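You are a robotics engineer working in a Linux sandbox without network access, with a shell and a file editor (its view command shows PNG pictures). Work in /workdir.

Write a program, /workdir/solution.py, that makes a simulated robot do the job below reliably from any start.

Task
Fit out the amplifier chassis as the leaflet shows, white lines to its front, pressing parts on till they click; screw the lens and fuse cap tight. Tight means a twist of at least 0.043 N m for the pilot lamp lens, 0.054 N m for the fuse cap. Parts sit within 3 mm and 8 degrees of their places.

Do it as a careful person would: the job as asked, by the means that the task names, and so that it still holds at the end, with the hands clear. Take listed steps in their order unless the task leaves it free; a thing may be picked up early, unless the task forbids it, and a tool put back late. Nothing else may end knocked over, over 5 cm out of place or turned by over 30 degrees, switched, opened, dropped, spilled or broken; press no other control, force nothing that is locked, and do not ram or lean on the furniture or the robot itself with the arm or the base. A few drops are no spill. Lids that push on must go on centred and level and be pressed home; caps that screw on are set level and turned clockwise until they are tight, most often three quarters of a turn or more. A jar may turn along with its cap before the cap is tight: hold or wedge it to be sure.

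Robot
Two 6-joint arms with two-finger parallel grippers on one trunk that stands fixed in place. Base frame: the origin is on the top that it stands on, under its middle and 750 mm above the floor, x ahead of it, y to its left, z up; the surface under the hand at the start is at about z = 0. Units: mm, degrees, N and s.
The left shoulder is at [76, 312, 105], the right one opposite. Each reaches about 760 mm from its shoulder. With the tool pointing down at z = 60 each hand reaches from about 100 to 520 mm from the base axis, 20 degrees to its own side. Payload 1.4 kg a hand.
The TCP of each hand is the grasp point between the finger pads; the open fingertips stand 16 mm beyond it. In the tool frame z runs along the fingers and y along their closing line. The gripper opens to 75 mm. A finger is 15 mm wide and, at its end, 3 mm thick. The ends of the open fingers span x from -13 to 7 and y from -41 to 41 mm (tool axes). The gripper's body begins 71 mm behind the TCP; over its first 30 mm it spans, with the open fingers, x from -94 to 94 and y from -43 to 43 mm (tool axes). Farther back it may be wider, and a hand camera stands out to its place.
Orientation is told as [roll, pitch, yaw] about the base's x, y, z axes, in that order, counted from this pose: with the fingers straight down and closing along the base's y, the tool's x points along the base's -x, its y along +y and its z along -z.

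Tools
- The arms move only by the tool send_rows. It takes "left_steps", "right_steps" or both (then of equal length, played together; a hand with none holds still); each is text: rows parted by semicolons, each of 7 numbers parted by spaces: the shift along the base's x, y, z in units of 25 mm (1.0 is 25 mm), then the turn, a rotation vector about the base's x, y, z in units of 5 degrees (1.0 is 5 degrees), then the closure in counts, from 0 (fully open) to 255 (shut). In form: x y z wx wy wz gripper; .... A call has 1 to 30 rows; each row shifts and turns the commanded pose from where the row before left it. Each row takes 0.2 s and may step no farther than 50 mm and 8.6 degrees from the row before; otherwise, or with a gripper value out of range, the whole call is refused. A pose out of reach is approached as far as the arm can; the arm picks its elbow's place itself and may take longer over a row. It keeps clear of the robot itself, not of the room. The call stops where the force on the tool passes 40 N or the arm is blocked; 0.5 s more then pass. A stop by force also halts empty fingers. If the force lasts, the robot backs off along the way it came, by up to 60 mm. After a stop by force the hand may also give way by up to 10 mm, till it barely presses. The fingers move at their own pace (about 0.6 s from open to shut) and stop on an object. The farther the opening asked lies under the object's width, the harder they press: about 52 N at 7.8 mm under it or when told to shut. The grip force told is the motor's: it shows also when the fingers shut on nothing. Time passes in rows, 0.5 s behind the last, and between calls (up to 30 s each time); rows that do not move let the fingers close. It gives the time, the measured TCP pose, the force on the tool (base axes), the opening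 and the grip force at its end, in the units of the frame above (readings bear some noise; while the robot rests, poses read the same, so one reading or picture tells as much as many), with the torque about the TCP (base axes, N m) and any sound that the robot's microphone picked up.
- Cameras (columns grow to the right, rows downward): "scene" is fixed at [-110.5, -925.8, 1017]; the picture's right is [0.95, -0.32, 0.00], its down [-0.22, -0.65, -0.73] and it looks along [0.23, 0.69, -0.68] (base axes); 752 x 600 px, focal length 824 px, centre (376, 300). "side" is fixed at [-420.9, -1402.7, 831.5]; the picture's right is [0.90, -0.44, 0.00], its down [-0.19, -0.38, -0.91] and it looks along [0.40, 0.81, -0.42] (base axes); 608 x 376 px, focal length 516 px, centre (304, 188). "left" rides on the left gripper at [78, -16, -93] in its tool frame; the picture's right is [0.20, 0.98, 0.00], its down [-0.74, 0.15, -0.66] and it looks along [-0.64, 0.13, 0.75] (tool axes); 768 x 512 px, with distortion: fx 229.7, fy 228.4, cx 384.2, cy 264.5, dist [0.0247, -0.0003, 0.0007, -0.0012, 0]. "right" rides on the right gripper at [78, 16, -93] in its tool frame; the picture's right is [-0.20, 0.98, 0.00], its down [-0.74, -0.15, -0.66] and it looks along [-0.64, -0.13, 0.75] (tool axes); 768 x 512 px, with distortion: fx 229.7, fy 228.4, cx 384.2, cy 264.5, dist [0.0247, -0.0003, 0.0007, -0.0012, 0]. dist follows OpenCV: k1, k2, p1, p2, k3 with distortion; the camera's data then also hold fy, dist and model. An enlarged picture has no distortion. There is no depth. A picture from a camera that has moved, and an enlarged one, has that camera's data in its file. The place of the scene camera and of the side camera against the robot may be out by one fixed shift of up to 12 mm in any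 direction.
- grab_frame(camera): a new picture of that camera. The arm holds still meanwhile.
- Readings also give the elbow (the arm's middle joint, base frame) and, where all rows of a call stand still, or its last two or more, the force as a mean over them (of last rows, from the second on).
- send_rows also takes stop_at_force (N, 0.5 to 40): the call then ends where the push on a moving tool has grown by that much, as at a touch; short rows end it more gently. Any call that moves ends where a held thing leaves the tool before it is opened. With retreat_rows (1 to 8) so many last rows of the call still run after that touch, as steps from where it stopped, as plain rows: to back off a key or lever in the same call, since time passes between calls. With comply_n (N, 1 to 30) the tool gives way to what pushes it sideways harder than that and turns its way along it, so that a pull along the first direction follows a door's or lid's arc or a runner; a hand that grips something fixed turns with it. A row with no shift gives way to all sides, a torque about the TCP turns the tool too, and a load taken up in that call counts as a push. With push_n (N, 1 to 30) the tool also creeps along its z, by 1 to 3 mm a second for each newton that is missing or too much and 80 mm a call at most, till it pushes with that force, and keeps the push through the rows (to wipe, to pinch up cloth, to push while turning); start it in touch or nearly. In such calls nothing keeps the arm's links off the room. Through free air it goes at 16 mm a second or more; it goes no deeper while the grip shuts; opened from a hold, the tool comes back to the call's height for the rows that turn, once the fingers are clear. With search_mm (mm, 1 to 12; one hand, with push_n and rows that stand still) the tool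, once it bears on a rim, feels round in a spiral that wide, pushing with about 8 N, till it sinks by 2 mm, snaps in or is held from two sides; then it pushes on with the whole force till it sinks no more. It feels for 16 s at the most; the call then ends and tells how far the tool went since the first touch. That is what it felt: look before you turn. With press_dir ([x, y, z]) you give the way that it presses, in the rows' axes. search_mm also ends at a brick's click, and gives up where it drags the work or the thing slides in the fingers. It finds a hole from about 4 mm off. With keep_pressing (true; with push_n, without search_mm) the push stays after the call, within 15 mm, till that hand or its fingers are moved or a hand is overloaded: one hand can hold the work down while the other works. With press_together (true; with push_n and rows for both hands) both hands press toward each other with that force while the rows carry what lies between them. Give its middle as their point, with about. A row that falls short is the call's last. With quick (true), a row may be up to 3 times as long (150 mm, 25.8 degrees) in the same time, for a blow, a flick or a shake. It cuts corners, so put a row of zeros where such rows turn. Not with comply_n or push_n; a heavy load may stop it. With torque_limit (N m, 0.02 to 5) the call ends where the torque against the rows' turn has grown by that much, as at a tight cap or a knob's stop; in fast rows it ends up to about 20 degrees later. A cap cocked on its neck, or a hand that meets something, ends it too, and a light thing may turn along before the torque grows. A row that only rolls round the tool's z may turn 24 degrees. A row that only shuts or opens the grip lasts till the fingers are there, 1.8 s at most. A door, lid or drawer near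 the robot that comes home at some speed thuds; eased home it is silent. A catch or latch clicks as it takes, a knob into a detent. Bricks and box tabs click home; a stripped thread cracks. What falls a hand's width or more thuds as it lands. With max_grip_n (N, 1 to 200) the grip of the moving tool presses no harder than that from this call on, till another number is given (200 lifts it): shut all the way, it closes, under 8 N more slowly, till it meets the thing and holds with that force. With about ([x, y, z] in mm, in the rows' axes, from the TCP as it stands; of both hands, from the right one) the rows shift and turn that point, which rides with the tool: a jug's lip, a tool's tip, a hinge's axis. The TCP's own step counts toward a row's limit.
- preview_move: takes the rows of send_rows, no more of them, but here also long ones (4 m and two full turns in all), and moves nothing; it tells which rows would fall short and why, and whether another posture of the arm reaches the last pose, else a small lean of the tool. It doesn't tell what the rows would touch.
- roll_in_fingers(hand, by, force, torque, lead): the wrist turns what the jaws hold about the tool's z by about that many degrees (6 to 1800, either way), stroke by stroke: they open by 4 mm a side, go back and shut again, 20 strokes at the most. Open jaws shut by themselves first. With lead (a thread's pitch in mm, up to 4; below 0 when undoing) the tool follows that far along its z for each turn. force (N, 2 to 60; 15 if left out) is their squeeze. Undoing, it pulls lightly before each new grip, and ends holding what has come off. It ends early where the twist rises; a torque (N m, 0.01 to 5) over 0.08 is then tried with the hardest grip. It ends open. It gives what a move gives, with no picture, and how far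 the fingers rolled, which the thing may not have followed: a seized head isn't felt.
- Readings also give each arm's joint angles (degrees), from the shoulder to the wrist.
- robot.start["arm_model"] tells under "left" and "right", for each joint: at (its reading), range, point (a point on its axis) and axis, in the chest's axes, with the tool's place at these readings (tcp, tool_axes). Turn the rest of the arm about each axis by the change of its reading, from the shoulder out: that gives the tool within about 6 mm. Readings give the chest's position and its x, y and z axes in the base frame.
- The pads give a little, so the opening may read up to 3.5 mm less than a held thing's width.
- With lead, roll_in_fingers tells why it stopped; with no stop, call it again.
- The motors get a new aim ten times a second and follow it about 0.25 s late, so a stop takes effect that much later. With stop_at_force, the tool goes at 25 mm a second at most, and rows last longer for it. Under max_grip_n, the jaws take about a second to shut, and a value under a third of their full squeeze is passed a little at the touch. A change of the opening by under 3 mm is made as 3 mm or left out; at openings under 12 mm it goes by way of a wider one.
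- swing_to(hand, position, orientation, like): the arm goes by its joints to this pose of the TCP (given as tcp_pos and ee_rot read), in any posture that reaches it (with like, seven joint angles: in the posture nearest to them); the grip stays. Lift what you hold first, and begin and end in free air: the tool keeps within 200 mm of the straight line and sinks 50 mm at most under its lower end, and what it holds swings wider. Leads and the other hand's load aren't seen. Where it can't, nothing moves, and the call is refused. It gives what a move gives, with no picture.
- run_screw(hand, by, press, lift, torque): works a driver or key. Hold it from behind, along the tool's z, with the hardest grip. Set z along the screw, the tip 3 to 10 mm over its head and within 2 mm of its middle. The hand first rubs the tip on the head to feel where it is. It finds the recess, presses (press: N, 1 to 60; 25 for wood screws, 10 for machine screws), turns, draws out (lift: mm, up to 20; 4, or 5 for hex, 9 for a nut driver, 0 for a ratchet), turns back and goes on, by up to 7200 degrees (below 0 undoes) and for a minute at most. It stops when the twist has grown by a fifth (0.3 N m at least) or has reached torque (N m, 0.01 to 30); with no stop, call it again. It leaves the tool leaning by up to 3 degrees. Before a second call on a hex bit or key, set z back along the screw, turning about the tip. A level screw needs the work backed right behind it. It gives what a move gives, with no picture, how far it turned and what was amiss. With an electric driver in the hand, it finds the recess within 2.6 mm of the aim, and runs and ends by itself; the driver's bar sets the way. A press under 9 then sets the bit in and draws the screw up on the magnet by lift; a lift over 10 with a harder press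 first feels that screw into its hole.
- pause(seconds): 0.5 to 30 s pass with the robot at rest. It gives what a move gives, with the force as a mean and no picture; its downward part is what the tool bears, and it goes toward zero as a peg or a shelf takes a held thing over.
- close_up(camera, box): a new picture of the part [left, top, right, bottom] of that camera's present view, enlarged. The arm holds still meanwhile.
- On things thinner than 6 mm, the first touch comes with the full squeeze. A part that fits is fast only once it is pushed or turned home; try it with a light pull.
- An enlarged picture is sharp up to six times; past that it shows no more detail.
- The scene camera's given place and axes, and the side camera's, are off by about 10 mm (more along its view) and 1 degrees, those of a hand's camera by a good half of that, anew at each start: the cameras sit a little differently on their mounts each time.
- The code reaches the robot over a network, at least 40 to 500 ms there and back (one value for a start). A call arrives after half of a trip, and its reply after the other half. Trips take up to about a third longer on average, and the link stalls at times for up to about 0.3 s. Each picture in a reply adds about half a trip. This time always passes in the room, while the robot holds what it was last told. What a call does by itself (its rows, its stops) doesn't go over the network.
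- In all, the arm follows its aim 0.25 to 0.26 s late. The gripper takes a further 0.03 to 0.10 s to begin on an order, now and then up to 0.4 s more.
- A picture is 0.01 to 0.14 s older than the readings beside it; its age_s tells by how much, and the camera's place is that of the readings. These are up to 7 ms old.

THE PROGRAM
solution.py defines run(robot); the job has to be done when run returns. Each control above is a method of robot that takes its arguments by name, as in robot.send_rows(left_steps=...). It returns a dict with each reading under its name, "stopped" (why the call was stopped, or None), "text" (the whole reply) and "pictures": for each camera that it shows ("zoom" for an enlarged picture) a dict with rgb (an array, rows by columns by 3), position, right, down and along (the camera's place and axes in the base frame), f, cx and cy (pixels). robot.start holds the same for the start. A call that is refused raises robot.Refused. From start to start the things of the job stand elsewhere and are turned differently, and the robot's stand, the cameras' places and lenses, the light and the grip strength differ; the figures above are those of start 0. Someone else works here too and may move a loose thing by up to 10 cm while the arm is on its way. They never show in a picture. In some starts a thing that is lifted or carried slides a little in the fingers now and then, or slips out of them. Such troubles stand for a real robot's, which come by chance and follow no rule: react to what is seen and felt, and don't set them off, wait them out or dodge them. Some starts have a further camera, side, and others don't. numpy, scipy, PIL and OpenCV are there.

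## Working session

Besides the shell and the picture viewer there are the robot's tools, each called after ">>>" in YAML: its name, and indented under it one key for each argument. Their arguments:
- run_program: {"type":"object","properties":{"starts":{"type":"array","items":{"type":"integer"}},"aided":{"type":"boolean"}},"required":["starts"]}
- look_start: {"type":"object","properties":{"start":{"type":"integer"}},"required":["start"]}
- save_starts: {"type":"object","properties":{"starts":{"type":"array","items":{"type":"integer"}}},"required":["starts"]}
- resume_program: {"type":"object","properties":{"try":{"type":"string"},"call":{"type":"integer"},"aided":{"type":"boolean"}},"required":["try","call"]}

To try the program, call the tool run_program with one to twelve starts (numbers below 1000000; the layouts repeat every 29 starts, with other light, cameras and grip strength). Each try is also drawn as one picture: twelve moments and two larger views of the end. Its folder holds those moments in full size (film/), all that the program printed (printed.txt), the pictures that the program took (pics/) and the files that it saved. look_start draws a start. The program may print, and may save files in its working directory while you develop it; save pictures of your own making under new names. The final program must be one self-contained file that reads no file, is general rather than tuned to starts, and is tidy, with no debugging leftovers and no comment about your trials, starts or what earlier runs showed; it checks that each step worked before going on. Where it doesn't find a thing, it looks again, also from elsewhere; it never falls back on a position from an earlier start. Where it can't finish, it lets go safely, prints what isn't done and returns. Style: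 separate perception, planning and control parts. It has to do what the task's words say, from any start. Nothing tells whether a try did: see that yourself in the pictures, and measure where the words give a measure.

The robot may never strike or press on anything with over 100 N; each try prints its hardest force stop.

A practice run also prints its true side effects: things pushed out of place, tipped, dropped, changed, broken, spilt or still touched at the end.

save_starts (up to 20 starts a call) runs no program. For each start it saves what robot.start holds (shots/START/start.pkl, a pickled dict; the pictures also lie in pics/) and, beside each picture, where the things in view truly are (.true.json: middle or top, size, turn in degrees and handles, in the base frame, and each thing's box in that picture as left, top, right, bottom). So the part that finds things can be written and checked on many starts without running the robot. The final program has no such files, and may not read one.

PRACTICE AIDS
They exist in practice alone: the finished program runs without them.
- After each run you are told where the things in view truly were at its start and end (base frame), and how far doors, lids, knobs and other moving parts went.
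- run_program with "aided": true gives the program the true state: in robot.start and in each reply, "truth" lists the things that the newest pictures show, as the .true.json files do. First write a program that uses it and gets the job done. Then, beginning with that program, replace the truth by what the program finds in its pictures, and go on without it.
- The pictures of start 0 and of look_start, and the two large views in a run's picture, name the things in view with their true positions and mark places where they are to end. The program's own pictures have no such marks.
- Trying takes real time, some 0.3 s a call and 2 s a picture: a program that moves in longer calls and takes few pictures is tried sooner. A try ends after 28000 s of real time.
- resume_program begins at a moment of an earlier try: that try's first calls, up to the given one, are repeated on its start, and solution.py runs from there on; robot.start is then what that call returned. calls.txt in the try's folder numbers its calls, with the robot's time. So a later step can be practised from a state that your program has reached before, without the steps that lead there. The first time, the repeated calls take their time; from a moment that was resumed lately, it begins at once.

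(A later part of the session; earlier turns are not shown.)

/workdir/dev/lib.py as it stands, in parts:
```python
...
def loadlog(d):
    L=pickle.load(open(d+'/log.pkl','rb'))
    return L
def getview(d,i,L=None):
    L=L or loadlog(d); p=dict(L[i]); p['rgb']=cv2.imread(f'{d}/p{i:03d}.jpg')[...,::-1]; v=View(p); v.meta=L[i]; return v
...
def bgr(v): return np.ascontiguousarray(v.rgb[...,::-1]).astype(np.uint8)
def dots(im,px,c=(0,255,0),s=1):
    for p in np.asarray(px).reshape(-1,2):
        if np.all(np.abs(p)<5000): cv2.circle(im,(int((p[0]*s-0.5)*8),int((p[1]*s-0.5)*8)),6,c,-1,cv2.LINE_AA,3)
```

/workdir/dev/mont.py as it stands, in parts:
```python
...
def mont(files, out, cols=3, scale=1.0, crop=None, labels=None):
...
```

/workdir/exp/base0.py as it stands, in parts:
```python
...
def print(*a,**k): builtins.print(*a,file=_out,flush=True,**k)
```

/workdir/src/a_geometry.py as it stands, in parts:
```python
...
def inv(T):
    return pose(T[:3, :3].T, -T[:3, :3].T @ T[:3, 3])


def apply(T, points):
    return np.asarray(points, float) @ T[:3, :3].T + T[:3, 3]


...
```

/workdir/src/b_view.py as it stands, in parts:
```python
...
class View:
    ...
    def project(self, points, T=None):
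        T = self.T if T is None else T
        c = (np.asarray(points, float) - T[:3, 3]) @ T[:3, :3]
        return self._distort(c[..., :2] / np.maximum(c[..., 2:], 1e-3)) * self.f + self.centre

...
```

View /workdir/start0/pics/000_scene.png

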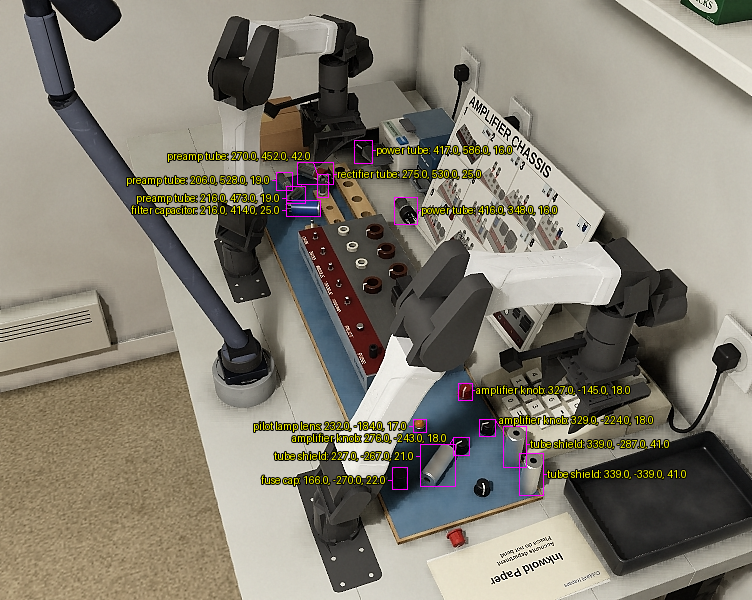

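```bash
cd /workdir; ls v shots/0 shots/0/pics; cat exp/e1.py exp/e2.py; cat dev/mont.py; python3 -c "
import json
print(json.dumps(json.load(open('shots/0/pics/000_scene.true.json')))[:3500])"
```

```text
shots/0:
pics
start.pkl

shots/0/pics:
000_left.json
000_left.png
000_left.true.json
000_right.json
000_right.png
000_right.true.json
000_scene.json
000_scene.png
000_scene.true.json
000_side.json
000_side.png
000_side.true.json

v:
m1.png
m2.png
def run(robot):
    t0=time.time()
    L=A0(robot,'left'); R=A0(robot,'right')
    def shots(A,tag):
        A.show(tag); A.pic(tag=tag)
        for b in ([20,0,404,256],[364,0,748,256]): A.pic(b,tag=tag)
    def out(A,p,yaw,t):
        d=unit(vec(p[0]-60,p[1]-A.K.base[1],0))
        return pose(rot(np.cross(d,EZ)*t)@rot(EZ*(heading(d)+yaw))@TOOL_DOWN,p)
    L.line(shifted(L.T,EZ*(160-L.T[2,3])))
    R.line(shifted(R.T,vec(-60,0,150-R.T[2,3])))
    for p,yaw,t in (((240,600,190),-90,12),((300,500,200),-90,12),((240,560,190),90,12),((260,420,190),90,12),((250,380,190),0,12),((260,300,190),0,12),((270,200,200),0,14),((280,200,190),-90,12),((280,100,190),-90,12),((280,170,190),90,12),((260,300,180),0,12)):
        T=out(L,p,yaw,t)
        if L.K.margin(L.K.inverse(T))<1: print('skip',p,L.K.inverse(T)); continue
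        L.joints(T); shots(L,f'L{p}{yaw}')
    L.pic([256,130,512,301],tag='tips'); L.fingers(255); L.pic(tag='shut'); L.pic([256,130,512,301],tag='shut'); L.fingers(128); L.pic(tag='half'); L.pic([256,130,512,301],tag='half'); L.show('half'); L.fingers(0)
    for p,yaw,t in (((260,-330,180),-90,12),((260,-250,180),90,12),((250,-240,180),0,12),((250,-130,190),0,12),((270,-130,190),90,12),((270,-130,190),-90,12),((270,-20,190),90,14),((250,0,190),0,14)):
        T=out(R,p,yaw,t)
        if R.K.margin(R.K.inverse(T))<1: print('skip',p,R.K.inverse(T)); continue
        R.joints(T); shots(R,f'R{p}{yaw}')
    R.pic([256,130,512,301],tag='tips'); R.fingers(255); R.pic(tag='shut'); R.pic([256,130,512,301],tag='shut'); R.fingers(128); R.pic(tag='half'); R.pic([256,130,512,301],tag='half'); R.fingers(0)
    save(); print('wall',time.time()-t0)
def run(robot):
    L=A0(robot,'left'); R=A0(robot,'right')
    fy=[t for t in robot.start['truth'] if t['name']=='mains fuse'][0]['centre'][1]; cy=round((fy-247)/50)*50
    L.line(shifted(L.T,EZ*(160-L.T[2,3])))
    rng=np.random.default_rng(1)
    def shot(tag):
        L.show(tag); L.pic(tag=tag)
    n=0
    while n<36:
        p=vec(rng.uniform(220,300),cy+rng.uniform(-30,330),rng.uniform(125,200))
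        yaw=rng.uniform(-110,110)
        d=unit(vec(p[0]-60,p[1]-300,0))
        T=pose(rot(np.cross(d,EZ)*rng.uniform(-5,30)+d*rng.uniform(-25,25))@rot(EZ*(heading(d)+yaw))@TOOL_DOWN,p)
        if L.K.margin(L.K.inverse(T))<5: continue
        c=apply(T,vec(78,-16,-93)); a=T[:3,:3]@vec(-0.25,0.05,0.97); g=c+a*((60-c[2])/a[2])
        if not(220<g[0]<310 and cy+30<g[1]<cy+300) or c[2]<170 or (p[1]<cy and p[2]<160): continue
        if L.T[2,3]<150: L.joints(shifted(L.T,EZ*15) if L.K.margin(L.K.inverse(shifted(L.T,EZ*15)))>0 else L.T)
        L.joints(T); shot('r'); n+=1
        if n%9==0:
            q=L.K.inverse(T)
            for s in (1,-1,1,-1):
                L.joints(L.K.forward(q+s*vec(3,-2,-2,3,3,3))); L.joints(T); shot(f'b{s}')
    L.joints(pose(rot(EY*-12)@TOOL_DOWN,(250,330,190)))
    # show the right gripper to the scene camera
    S=robot.start['pictures']['scene']
    def show(T,tag):
        if R.K.margin(R.K.inverse(T))<1: print('no',tag,R.K.inverse(T)); return
        R.joints(T); R.settle(T); R.show(tag)
        v=View(S)
        for c,h in ((vec(-10,0,-30),62),(vec(-10,0,-90),130)):
            u=v.project(apply(R.T,c)); w=h*S['f']/norm(R.T[:3,3]-S['position'])
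            R.pic([u[0]-w*1.25,u[1]-w,u[0]+w*1.25,u[1]+w],cam='scene',tag=tag)
    R.line(shifted(R.T,vec(-80,0,30)))
    for p in (vec(290,-170,200),):
        los=unit(p-S['position'])
        for name,ax in (('y',1),('x',0)):
            best=None
            for sg in (1,-1):
                for a in range(0,360,10):
                    F=frame_on_axis(los*sg)@rot(EZ*a); Rm=F[:,[1,2,0]] if ax==1 else F[:,[2,0,1]]
                    T=pose(Rm,p); m=R.K.margin(R.K.inverse(T))
                    if Rm[2,2]<-0.3 and (best is None or m>best[0]): best=(m,T)
            show(best[1],name); R.fingers(255); show(best[1],name+'shut'); R.fingers(0)
    save()
import sys, cv2, numpy as np
def mont(files, out, cols=3, scale=1.0, crop=None, labels=None):
    ims=[]
    for i,f in enumerate(files):
        im=cv2.imread(f) if isinstance(f,str) else f
        if crop: im=im[crop[1]:crop[3],crop[0]:crop[2]]
        im=cv2.resize(im,None,fx=scale,fy=scale,interpolation=cv2.INTER_CUBIC if scale>1 else cv2.INTER_AREA)
        lab = labels[i] if labels else (f[-30:] if isinstance(f,str) else str(i))
        cv2.putText(im,lab,(4,14),cv2.FONT_HERSHEY_SIMPLEX,0.45,(0,255,255),1)
        ims.append(im)
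    h=max(i.shape[0] for i in ims); w=max(i.shape[1] for i in ims)
    rows=(len(ims)+cols-1)//cols
    M=np.zeros((rows*h,cols*w,3),np.uint8)
    for k,im in enumerate(ims):
        M[(k//cols)*h:(k//cols)*h+im.shape[0],(k%cols)*w:(k%cols)*w+im.shape[1]]=im
    cv2.imwrite(out,M)
if __name__=='__main__':
    mont(sys.argv[4:],sys.argv[1],int(sys.argv[2]),float(sys.argv[3]))
{"time_s": 0.0, "things": [{"name": "mains fuse", "centre": [217.0, 347.0, 25.0], "size": [6.0, 6.0, 32.0], "yaw": -90.0, "tilt": 0, "foot_top_z": [9.0, 41.0]}, {"name": "power tube", "centre": [416.0, 348.0, 16.0], "size": [32.0, 32.0, 77.0], "yaw": -5.0, "tilt": 93, "foot_top_z": [-9.0, 40.0], "box": [394, 197, 417, 224]}, {"name": "power tube", "centre": [417.0, 586.0, 16.0], "size": [32.0, 32.0, 77.0], "yaw": -165.0, "tilt": 93, "foot_top_z": [-9.0, 40.0], "box": [354, 140, 372, 163]}, {"name": "rectifier tube", "centre": [275.0, 530.0, 25.0], "size": [32.0, 32.0, 87.0], "yaw": 125.0, "tilt": 92, "foot_top_z": [7.0, 42.0], "box": [297, 162, 333, 184]}, {"name": "filter capacitor", "centre": [216.0, 414.0, 25.0], "size": [32.0, 32.0, 68.0], "yaw": 41.0, "tilt": 90, "foot_top_z": [9.0, 41.0], "box": [286, 200, 320, 216]}, {"name": "preamp tube", "centre": [270.0, 452.0, 42.0], "size": [20.0, 20.0, 56.0], "yaw": -90.0, "tilt": 0, "foot_top_z": [14.0, 70.0], "box": [317, 174, 328, 197]}, {"name": "preamp tube", "centre": [206.0, 528.0, 19.0], "size": [20.0, 20.0, 56.0], "yaw": -173.0, "tilt": 90, "foot_top_z": [9.0, 29.0], "box": [276, 172, 292, 190]}, {"name": "preamp tube", "centre": [216.0, 473.0, 19.0], "size": [20.0, 20.0, 56.0], "yaw": -31.0, "tilt": 90, "foot_top_z": [9.0, 29.0], "box": [286, 186, 305, 203]}, {"name": "tube shield", "centre": [227.0, -267.0, 21.0], "size": [26.0, 25.0, 63.0],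 "yaw": -52.0, "tilt": 90, "foot_top_z": [9.0, 34.0], "box": [420, 444, 455, 486]}, {"name": "tube shield", "centre": [339.0, -287.0, 41.0], "size": [26.0, 25.0, 63.0], "yaw": -90.0, "tilt": 0, "foot_top_z": [9.0, 72.0], "box": [503, 426, 526, 467]}, {"name": "tube shield", "centre": [339.0, -339.0, 41.0], "size": [26.0, 25.0, 63.0], "yaw": -90.0, "tilt": 0, "foot_top_z": [9.0, 72.0], "box": [519, 453, 543, 495]}, {"name": "fuse cap", "centre": [166.0, -270.0, 22.0], "size": [21.0, 21.0, 25.0], "yaw": 172.0, "tilt": 0, "foot_top_z": [9.0, 34.0], "box": [392, 467, 407, 489]}, {"name": "pilot lamp lens", "centre": [232.0, -184.0, 17.0], "size": [19.0, 18.0, 15.0], "yaw": 0.0, "tilt": 0, "foot_top_z": [9.0, 24.0], "box": [413, 419, 426, 432]}, {"name": "amplifier knob", "centre": [327.0, -145.0, 18.0], "size": [24.0, 23.0, 18.0], "yaw": -45.0, "tilt": 0, "foot_top_z": [9.0, 27.0], "box": [458, 383, 472, 400]}, {"name": "amplifier knob", "centre": [329.0, -224.0, 18.0], "size": [24.0, 23.0, 18.0], "yaw": -97.0, "tilt": 0, "foot_top_z": [9.0, 27.0], "box": [479, 419, 495, 436]}, {"name": "amplifier knob", "centre": [276.0, -243.0, 18.0], "size": [24.0, 23.0, 18.0], "yaw": -80.0, "tilt": 0, "foot_top_z": [9.0, 27.0], "box": [453, 437, 469, 455]}]}
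```

```bash
cd /workdir; cat > dev/tab.py <<'E'
import json,glob,sys
ab={'mains fuse':'F','power tube':'P','rectifier tube':'R','filter capacitor':'C','preamp tube':'p','tube shield':'S','fuse cap':'c','pilot lamp lens':'L','amplifier knob':'k'}
for s in range(29):
    th={}
    for f in glob.glob(f'shots/{s}/pics/*.true.json'):
        for t in json.load(open(f))['things']:
            if 'centre' in t: th[(t['name'],tuple(t['centre']))]=t
    fy=[t for t in th.values() if t['name']=='mains fuse']
    cy=round((fy[0]['centre'][1]-247)/50)*50 if fy else 0
    out=[]
    for t in sorted(th.values(),key=lambda t:list(ab).index(t['name']) if t['name'] in ab else 99):
        c=t['centre']; n=ab.get(t['name'],t['name'])
        if n in 'kF' and t['tilt']<3: out.append(n); continue
        out.append(f"{n}({c[0]-259:.0f},{c[1]-cy:.0f},{c[2]:.0f}"+(f" t{t['tilt']}" if t['tilt']>1 else '')+(f" y{t['yaw']:.0f}" if t['tilt']>20 else '')+")")
    print(s,cy,' '.join(out))
E
python3 dev/tab.py
```

```text
0 100 F P(157,248,16 t93 y-5) P(158,486,16 t93 y-165) R(16,430,25 t92 y125) C(-43,314,25 t90 y41) p(11,352,42) p(-53,428,19 t90 y-173) p(-43,373,19 t90 y-31) S(-32,-367,21 t90 y-52) S(80,-387,41) S(80,-439,41) c(-93,-370,22) L(-27,-284,17) k k k
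1 200 F P(36,309,49 t6) P(72,251,51) R(29,390,53) C(18,528,16 t90 y-87) p(-38,423,19 t90 y156) p(-63,353,19 t90 y-146) p(96,495,10 t90 y80) S(75,-351,21 t90 y-172) S(21,-343,21 t90 y-95) S(-91,-379,21 t90 y-9) c(-48,-268,22) L(80,-284,17) k k k
2 100 F P(72,367,51) P(37,242,49 t6) R(-31,301,24 t92 y-39) C(72,309,46) p(-30,448,19 t90 y-21) p(12,438,19 t90 y-115) p(-51,396,19 t90 y61) S(80,-335,41) S(-28,-380,21 t90 y-165) S(-53,-286,21 t90 y169) c(-66,-234,22) L(80,-284,17) k k k
3 200 F(-43,246,25 t8) P(129,478,16 t93 y38) P(72,251,51) R(-48,351,25 t92 y125) C(-39,414,25 t90 y141) p(23,401,19 t90 y-131) p(40,445,19 t90 y168) p(-34,296,19 t90 y86) S(-40,-356,21 t90 y-75) S(80,-387,41) S(92,-460,21 t90 y-169) c(-75,-227,22) L(62,-241,17) k k k
4 0 P(17,634,24 t93 y122) P(72,451,51) R(-49,726,16 t92 y-83) C(72,509,46) p(-29,588,19 t90 y-89) p(-50,539,19 t90 y18) p(74,679,10 t90 y114) S(80,-135,41) S(46,-186,21 t90 y151) S(-44,-110,21 t90 y-35) c(89,-235,22) L(53,-29,17) k k k k
5 0 P(24,622,24 t93 y-143) P(37,441,49 t6) R(161,685,15 t92 y-165) C(169,552,16 t90 y178) p(-18,595,19 t90 y-19) p(-56,527,19 t90 y-116) p(-38,646,19 t90 y118) S(80,-135,41) S(68,-195,21 t90 y-6) S(-107,-195,21 t90 y-59) c(-121,93,22) L(66,-29,17) k k k k
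6 200 F P(154,453,15 t93 y18) P(72,251,51) R(-7,423,25 t92 y-41) C(-34,337,25 t90 y-17) p(11,352,42) p(11,302,42) p(11,252,42) S(31,-392,21 t90 y89) S(80,-387,41) S(25,-441,21 t90 y-12) c(-123,-186,22) L(53,-225,17) k k k
7 50 F P(-68,344,24 t93 y96) P(72,251,51) R(72,425,56) C(-13,438,25 t90 y-36) p(-51,373,19 t90 y-90) p(-47,284,19 t90 y-145) p(11,252,42) S(80,-335,41) S(80,-387,41) S(-52,-346,21 t90 y17) c(-90,-292,22) L(80,-284,17) k k k
8 100 F P(-9,391,24 t93 y72) P(72,251,51) R(70,515,16 t92 y114) C(72,309,46) p(-5,433,19 t90 y-63) p(-58,335,19 t90 y-175) p(-28,301,19 t90 y156) S(-31,-377,21 t90 y66) S(80,-387,41) S(80,-439,41) c(-51,-306,22) L(-32,-226,17) k k k
9 0 P(-36,648,25 t93 y-31) P(34,450,49 t6) R(39,670,22 t103 y67) C(13,604,25 t90 y-131) p(-49,587,19 t90 y49) p(122,419,10 t90 y-39) p(-44,491,19 t90 y-18) S(80,-135,41) S(80,-187,41) S(39,-250,21 t90 y-156) c(-104,-28,22) L(80,-84,17) k k k k
10 100 F P(25,513,16 t93 y-121) P(121,380,16 t93 y13) R(-57,355,24 t92 y63) C(-30,299,25 t90 y-32) p(28,407,19 t90 y178) p(-23,412,19 t90 y-70) p(11,252,42) S(-27,-359,21 t90 y-171) S(80,-387,41) S(80,-439,41) L(80,-284,17) k k k k
11 150 F P(72,367,51) P(72,251,51) R(22,435,25 t92 y175) C(72,309,46) p(-26,371,19 t90 y164) p(-28,427,19 t90 y152) p(-49,281,19 t90 y-73) S(80,-335,41) S(80,-387,41) S(-77,-461,22 t108 y-3) c(-42,-237,22) L(70,-229,17) k k k
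12 200 F P(72,367,51) P(72,251,51) R(72,425,56) C(72,309,46) p(-33,345,19 t90 y-34) p(-21,299,19 t90 y-171) p(-36,442,19 t90 y-95) S(80,-335,41) S(80,-387,41) S(-40,-468,20 t100 y-8) c(-49,-422,22) k k k k
13 0 P(-52,532,25 t93 y146) P(-28,722,16 t93 y-93) R(14,623,25 t92 y57) C(-43,582,25 t90 y-131) p(-44,487,19 t90 y-79) p(11,502,42) p(27,415,19 t90 y-85) S(80,-135,41) S(80,-187,41) S(80,-239,41) c(-66,-223,22) L(80,-84,17) k k k k
14 150 F P(72,367,51) P(72,251,51) R(72,425,56) C(-1,405,27 t94 y36) p(-50,407,19 t90 y-41) p(-23,275,19 t90 y-162) p(-58,320,19 t90 y-179) S(80,-335,41) S(-27,-426,21 t90 y-116) S(-78,-324,21 t90 y-112) c(-116,-133,22) L(80,-284,17) k k k
15 50 F P(72,367,51) P(-33,427,25 t93 y-164) R(-29,313,24 t92 y-35) C(-58,376,25 t90 y127) p(37,314,19 t90 y-179) p(23,417,19 t90 y-122) p(11,252,42) S(24,-341,21 t90 y-156) S(72,-414,21 t90 y-99) S(-74,-339,21 t90 y-133) c(-105,-249,22) L(80,-284,17) k k k
16 100 F P(10,508,16 t93 y-111) P(72,251,51) R(-52,354,25 t92 y-88) C(72,309,46) p(11,352,42) p(87,519,10 t90 y-87) p(5,407,19 t90 y83) S(80,-335,41) S(18,-341,21 t90 y-86) S(-44,-331,21 t90 y127) L(80,-284,17) k k k k
17 100 F P(-12,527,15 t93 y-78) P(111,248,15 t93 y13) R(72,425,56) C(72,309,46) p(11,352,42) p(-31,307,19 t90 y-24) p(-10,389,19 t90 y70) S(80,-335,41) S(80,-387,41) S(-98,-237,21 t90 y-93) c(-25,-452,22) L(80,-284,17) k k k
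18 150 F P(72,367,51) P(-5,424,25 t93 y3) R(72,425,56) C(72,309,46) p(-52,285,19 t90 y-42) p(-39,366,19 t90 y17) p(50,247,37 t44 y137) S(80,-335,41) S(80,-387,41) S(107,-457,18 t100 y111) c(-71,-281,22) L(4,-238,17) k k k
19 0 P(-50,491,25 t93 y-27) P(72,451,51) R(-55,586,25 t92 y-71) C(64,714,16 t90 y90) p(1,584,19 t90 y87) p(34,614,19 t90 y-157) p(11,452,42) S(80,-135,41) S(-33,-199,21 t90 y-33) S(66,-276,12 t90 y90) c(-112,81,22) L(69,-72,17) k k k k
20 200 F P(138,482,16 t93 y0) P(72,251,51) R(-55,289,25 t92 y46) C(72,309,46) p(16,436,19 t90 y84) p(11,302,42) p(-23,387,19 t90 y-44) S(80,-335,41) S(-37,-415,21 t90 y52) S(-86,-450,21 t90 y70) c(-46,-262,22) L(50,-261,17) k k k
21 200 F P(72,367,51) P(72,251,51) R(72,425,56) C(72,309,46) p(-33,401,19 t90 y-36) p(11,302,42) p(-38,354,19 t90 y-14) S(-34,-379,21 t90 y127) S(60,-421,21 t90 y84) S(-57,-449,21 t90 y126) c(-92,-307,22) L(80,-284,17) k k k
22 200 F(-43,246,25 t8) P(120,401,15 t93 y8) P(72,251,51) R(-47,324,25 t92 y58) C(72,309,46) p(-6,437,19 t90 y-57) p(-28,388,19 t90 y92) p(-28,273,23 t101 y81) S(-33,-403,21 t90 y149) S(80,-387,41) S(-66,-451,21 t90 y-162) c(-102,-250,22) L(-25,-282,17) k k k
23 150 F P(165,441,15 t93 y-155) P(-40,349,25 t93 y-134) R(32,425,25 t92 y84) C(72,309,46) p(-47,299,19 t90 y-85) p(-30,404,19 t90 y-107) p(67,253,37 t20) S(-35,-395,21 t90 y163) S(80,-387,41) S(86,-458,21 t90 y124) c(-67,-344,22) L(80,-284,17) k k k
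24 100 F P(72,367,51) P(72,251,51) R(72,425,56) C(-38,349,25 t90 y-16) p(-53,403,19 t90 y159) p(-52,277,19 t90 y-45) p(3,424,19 t90 y-101) S(70,-327,21 t90 y151) S(80,-387,41) S(-45,-328,21 t90 y-132) c(-103,-306,22) L(80,-284,17) k k k
25 100 F P(31,409,24 t93 y-163) P(155,480,16 t93 y179) R(-34,432,24 t92 y-30) C(37,294,45 t6) p(-35,347,19 t90 y93) p(-37,305,19 t90 y-26) p(11,252,42) S(80,-335,41) S(72,-406,21 t90 y-27) S(25,-444,21 t90 y81) c(-73,-281,22) L(3,-238,17) k k k
26 100 F P(-20,382,24 t93 y-56) P(72,251,51) R(129,494,15 t92 y45) C(72,309,46) p(17,434,19 t90 y175) p(41,393,19 t90 y2) p(-48,309,19 t90 y56) S(80,-335,41) S(80,-387,41) S(-52,-277,21 t90 y-63) c(-69,-341,22) L(80,-284,17) k k k
27 50 F P(12,398,25 t93 y-93) P(72,251,51) R(142,378,15 t92 y79) C(-59,385,25 t90 y126) p(-48,303,19 t90 y-103) p(11,302,42) p(11,252,42) S(80,-335,41) S(-29,-358,21 t90 y124) S(-68,-435,21 t90 y71) c(-73,-297,22) L(80,-284,17) k k k
28 150 F P(71,424,51) P(72,251,51) R(-41,356,25 t92 y171) C(72,309,46) p(-49,281,19 t90 y-77) p(14,407,19 t90 y141) p(11,252,42) S(80,-335,41) S(80,-387,41) S(31,-496,15 t90 y111) c(-70,-307,22) L(80,-284,17) k k k
```

```bash
cd /workdir; python3 dev/mont.py v/m1.png 2 1.0 runs/006_start0/p001.jpg runs/006_start0/p002.jpg runs/006_start0/p004.jpg runs/006_start0/p005.jpg runs/006_start0/p007.jpg runs/006_start0/p008.jpg; python3 -c "
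import cv2;print(cv2.imread('v/m1.png').shape)"; ls runs/008_start6 runs/006_start0 | head -120 | tr '\n' ' '
```

```text
(1536, 1536, 3)
runs/006_start0: calls.txt film film.png log.pkl p000.jpg p001.jpg p002.jpg p003.jpg p004.jpg p005.jpg p006.jpg p007.jpg p008.jpg p009.jpg p010.jpg p011.jpg p012.jpg p013.jpg p014.jpg p015.jpg p016.jpg p017.jpg p018.jpg p019.jpg p020.jpg p021.jpg p022.jpg p023.jpg p024.jpg p025.jpg p026.jpg p027.jpg p028.jpg p029.jpg p030.jpg p031.jpg p032.jpg p033.jpg p034.jpg p035.jpg p036.jpg p037.jpg p038.jpg p039.jpg p040.jpg p041.jpg p042.jpg p043.jpg p044.jpg p045.jpg p046.jpg p047.jpg p048.jpg p049.jpg p050.jpg p051.jpg p052.jpg p053.jpg p054.jpg p055.jpg p056.jpg p057.jpg p058.jpg p059.jpg p060.jpg p061.jpg p062.jpg p063.jpg p064.jpg p065.jpg p066.jpg pics printed.txt solution.py  runs/008_start6: calls.txt film film.png log.pkl log.txt p000.jpg p001.jpg p002.jpg p003.jpg p004.jpg p005.jpg p006.jpg p007.jpg p008.jpg p009.jpg p010.jpg p011.jpg p012.jpg p013.jpg p014.jpg p015.jpg p016.jpg p017.jpg p018.jpg p019.jpg p020.jpg p021.jpg p022.jpg p023.jpg p024.jpg p025.jpg p026.jpg p027.jpg p028.jpg p029.jpg p030.jpg p031.jpg p032.jpg p033.jpg p034.jpg p035.jpg p036.jpg p037.jpg 
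```

View /workdir/v/m1.png

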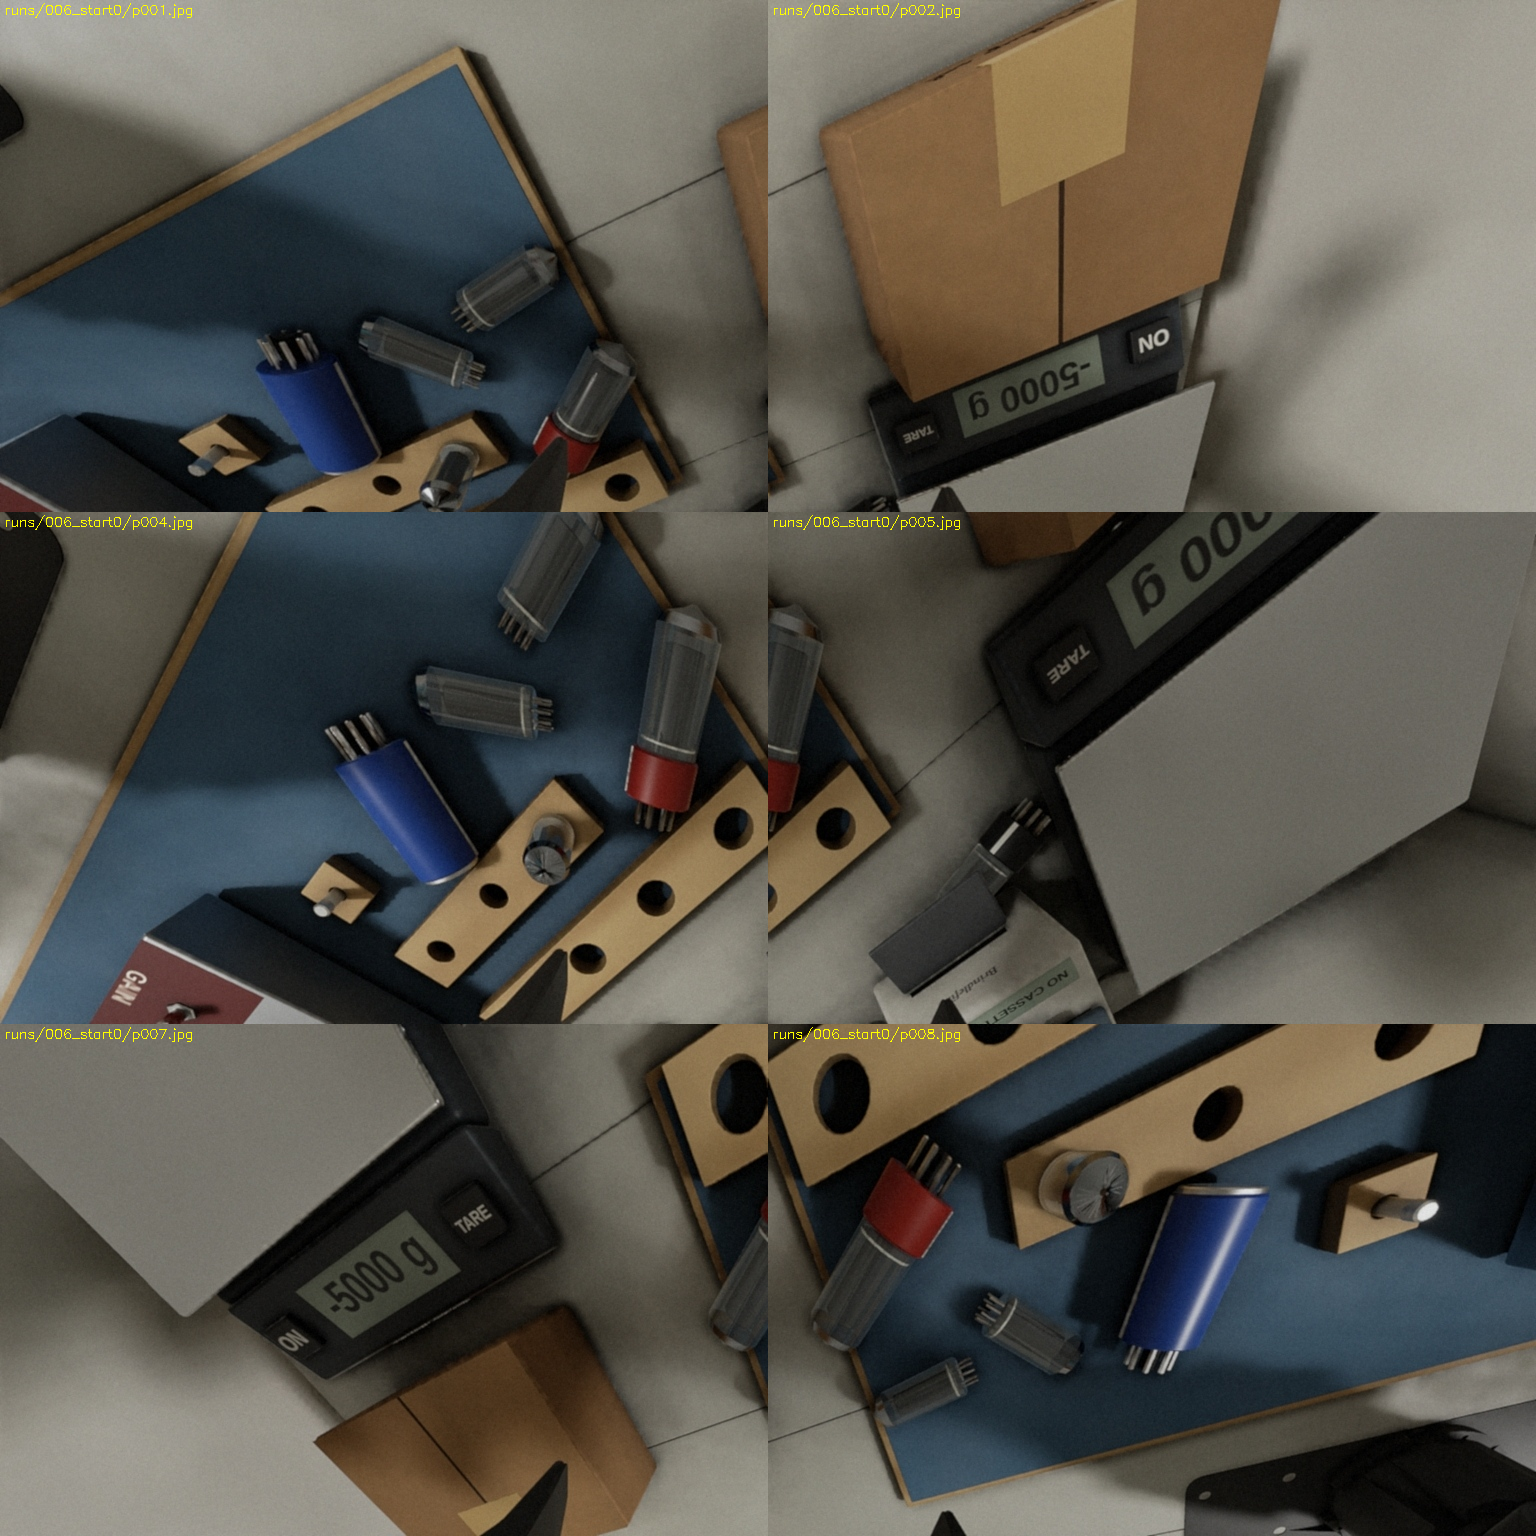

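```bash
cd /workdir; cat > dev/t10.py <<'E'
exec(open('/workdir/dev/lib.py').read())
ims=[]
for d,idx in (('runs/006_start0',(33,35,62)),('runs/006_start6',(33,37,62))):
    L=loadlog(d)
    for i in idx:
        v=getview(d,i,L); im=np.clip(bgr(v)*2.0,0,255).astype(np.uint8); T=v.meta['T']; g=v.meta['gap']/2
        P=[(x,s*(g+t),z) for s in(1,-1) for x,t,z in ((7,0,16),(-8,0,16),(7,3,16),(7,0,0),(7,0,-10),(7,9,-10),(-24,0,0))]
        dots(im,v.project(apply(T,P))); ims.append(im); print(v.meta['tag'],v.f,(inv(T)@v.T).round(4))
print(L[0])
mont(ims,'v/m1.png',2)
exec(open('dev/ba.py').read().split("if __name__")[0]); print(pickle.load(open('dev/ba1.pkl','rb'))[0])
E
python3 dev/t10.py | tail -42
```

```text
tips [687.8 687.8] [[  0.2   -0.74  -0.64  78.83]
 [  0.98   0.15   0.13 -15.62]
 [ -0.    -0.66   0.75 -93.21]
 [  0.     0.     0.     1.  ]]
shut [687.8 687.8] [[  0.2   -0.74  -0.64  78.58]
 [  0.98   0.15   0.13 -16.09]
 [  0.    -0.66   0.75 -93.18]
 [  0.     0.     0.     1.  ]]
tips [687.8 687.8] [[ -0.2   -0.74  -0.64  77.45]
 [  0.98  -0.15  -0.13  16.44]
 [ -0.    -0.66   0.75 -93.95]
 [  0.     0.     0.     1.  ]]
tips [687.8 687.8] [[  0.2   -0.74  -0.64  77.72]
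 [  0.98   0.15   0.14 -14.83]
 [ -0.    -0.66   0.75 -92.59]
 [  0.     0.     0.     1.  ]]
half [687.8 687.8] [[  0.2   -0.74  -0.64  77.87]
 [  0.98   0.15   0.13 -14.56]
 [ -0.    -0.66   0.75 -92.52]
 [  0.     0.     0.     1.  ]]
tips [687.8 687.8] [[ -0.21  -0.74  -0.64  76.18]
 [  0.98  -0.16  -0.14  14.94]
 [ -0.    -0.66   0.75 -93.89]
 [  0.     0.     0.     1.  ]]
{'position': array([154.2, 612.4, 278.4]), 'right': array([0.31, 0.93, 0.2 ]), 'down': array([ 0.64, -0.36,  0.68]), 'along': array([ 0.7 , -0.08, -0.71]), 'f': 229.7, 'cx': 384.2, 'cy': 264.5, 'fy': 228.4, 'dist': array([ 0.02, -0.  ,  0.  , -0.  ,  0.  ]), 'model': 'radial', 'age_s': 0.029, 'cam': 'left', 'arm': 'left', 'T': array([[ -0.86,   0.5 ,   0.11, 238.9 ],
       [  0.51,   0.84,   0.17, 601.2 ],
       [ -0.01,   0.2 ,  -0.98, 191.7 ],
       [  0.  ,   0.  ,   0.  ,   1.  ]]), 'q': array([51.5,  8.6, 81.1, 78.5, -1.2, 82.3]), 'gap': 75.0, 'tag': 'L(240, 600, 190)-90', 'box': None, 'truth': [{'name': 'mains fuse', 'centre': [217.0, 447.0, 25.0], 'size': [6.0, 6.0, 32.0], 'yaw': -90.0, 'tilt': 0, 'foot_top_z': [9.0, 41.0]}, {'name': 'power tube', 'centre': [413.0, 653.0, 15.0], 'size': [32.0, 32.0, 77.0], 'yaw': 18.0, 'tilt': 93, 'foot_top_z': [-5.0, 36.0]}, {'name': 'power tube', 'centre': [331.0, 451.0, 51.0], 'size': [32.0, 32.0, 77.0], 'yaw': -120.0, 'tilt': 0, 'foot_top_z': [12.0, 89.0]}, {'name': 'rectifier tube', 'centre': [252.0, 623.0, 25.0], 'size': [32.0, 32.0, 87.0], 'yaw': -41.0, 'tilt': 92, 'foot_top_z': [7.0, 42.0]}, {'name': 'filter capacitor', 'centre': [225.0, 537.0, 25.0], 'size': [32.0, 32.0, 68.0], 'yaw': -17.0, 'tilt': 90, 'foot_top_z': [9.0, 41.0]}, {'name': 'preamp tube', 'centre': [270.0, 552.0, 42.0], 'size': [20.0, 20.0, 56.0], 'yaw': -90.0, 'tilt': 0, 'foot_top_z':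 [14.0, 70.0]}, {'name': 'preamp tube', 'centre': [270.0, 502.0, 42.0], 'size': [20.0, 20.0, 56.0], 'yaw': -90.0, 'tilt': 0, 'foot_top_z': [14.0, 70.0]}, {'name': 'preamp tube', 'centre': [270.0, 452.0, 42.0], 'size': [20.0, 20.0, 56.0], 'yaw': -90.0, 'tilt': 0, 'foot_top_z': [14.0, 70.0]}, {'name': 'tube shield', 'centre': [290.0, -192.0, 21.0], 'size': [26.0, 25.0, 63.0], 'yaw': 89.0, 'tilt': 90, 'foot_top_z': [9.0, 34.0]}, {'name': 'tube shield', 'centre': [339.0, -187.0, 41.0], 'size': [26.0, 25.0, 63.0], 'yaw': -90.0, 'tilt': 0, 'foot_top_z': [9.0, 72.0]}, {'name': 'tube shield', 'centre': [284.0, -241.0, 21.0], 'size': [26.0, 25.0, 63.0], 'yaw': -12.0, 'tilt': 90, 'foot_top_z': [9.0, 34.0]}, {'name': 'fuse cap', 'centre': [136.0, 14.0, 22.0], 'size': [21.0, 21.0, 25.0], 'yaw': -135.0, 'tilt': 0, 'foot_top_z': [9.0, 34.0]}, {'name': 'pilot lamp lens', 'centre': [312.0, -25.0, 17.0], 'size': [19.0, 18.0, 15.0], 'yaw': -46.0, 'tilt': 0, 'foot_top_z': [9.0, 24.0]}, {'name': 'amplifier knob', 'centre': [256.0, -29.0, 18.0], 'size': [24.0, 23.0, 18.0], 'yaw': 167.0, 'tilt': 0, 'foot_top_z': [9.0, 27.0]}, {'name': 'amplifier knob', 'centre': [279.0, -75.0, 18.0], 'size': [24.0, 23.0, 18.0], 'yaw': -71.0, 'tilt': 0, 'foot_top_z': [9.0, 27.0]}, {'name': 'amplifier knob', 'centre': [286.0, -144.0, 18.0], 'size': [24.0, 23.0, 18.0], 'yaw': -42.0, 'tilt': 0, 'foot_top_z': [9.0, 27.0]}]}
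{'top': np.float64(59.54240914586335), 'hx': np.float64(85.43521149694591), 'hy': np.float64(200.01066018489877), 'sx0': np.float64(-83.43521140622826), 'sx1': np.float64(-37.58636830087264), 'sy': np.float64(196.86568314693756), 'oz': np.float64(73.33238684952121), 'oR': np.float64(16.268436415421704), 'orr': np.float64(10.173890925572117), 'o1x': np.float64(51.15573591047776), 'o1y': np.float64(140.021739588612), 'o2x': np.float64(51.15380438569938), 'o2y': np.float64(77.9598326959644), 'o3x': np.float64(51.13501274401992), 'o3y': np.float64(15.872329480053102), 'o4x': np.float64(-5.015471154557639), 'o4y': np.float64(-4.0125123331475665), 'nz': np.float64(67.51801043591902), 'nR': np.float64(10.615638715448005), 'nr': np.float64(6.51597186872835), 'n1x': np.float64(-2.948771358155903), 'n1y': np.float64(164.98884623291195), 'n2x': np.float64(-2.9372441683557917), 'n2y': np.float64(112.96968783121909), 'n3x': np.float64(-2.9530740757443485), 'n3y': np.float64(60.88243404191958), 'rz': np.float64(24.937497217260745), 'rr': np.float64(11.004720579949181), 'r1x': np.float64(72.28864480789508), 'r1y': np.float64(251.1618511621512), 'rd': 58.0, 'qz': np.float64(21.604801877466407), 'qr': np.float64(7.25583987869162), 'q1x': np.float64(11.231741561847334), 'q1y': np.float64(252.0945580061226), 'qd': 50.0, 'rx0': np.float64(52.0712013888419), 'rx1': np.float64(92.2161096803828), 'ry0': np.float64(227.85075017798815), 'ry1': np.float64(449.32802747754454), 'qx0': np.float64(-4.856373868145876), 'qx1': np.float64(27.41562816367155), 'qy0': np.float64(231.86423209025264), 'qy1': np.float64(372.2088782216221), 'mz': 9.0, 'mx0': np.float64(-125.07807097341612), 'mx1': np.float64(92.05304758005894), 'my0': np.float64(-455.8870566595554), 'my1': np.float64(455.97400002826186)}
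```

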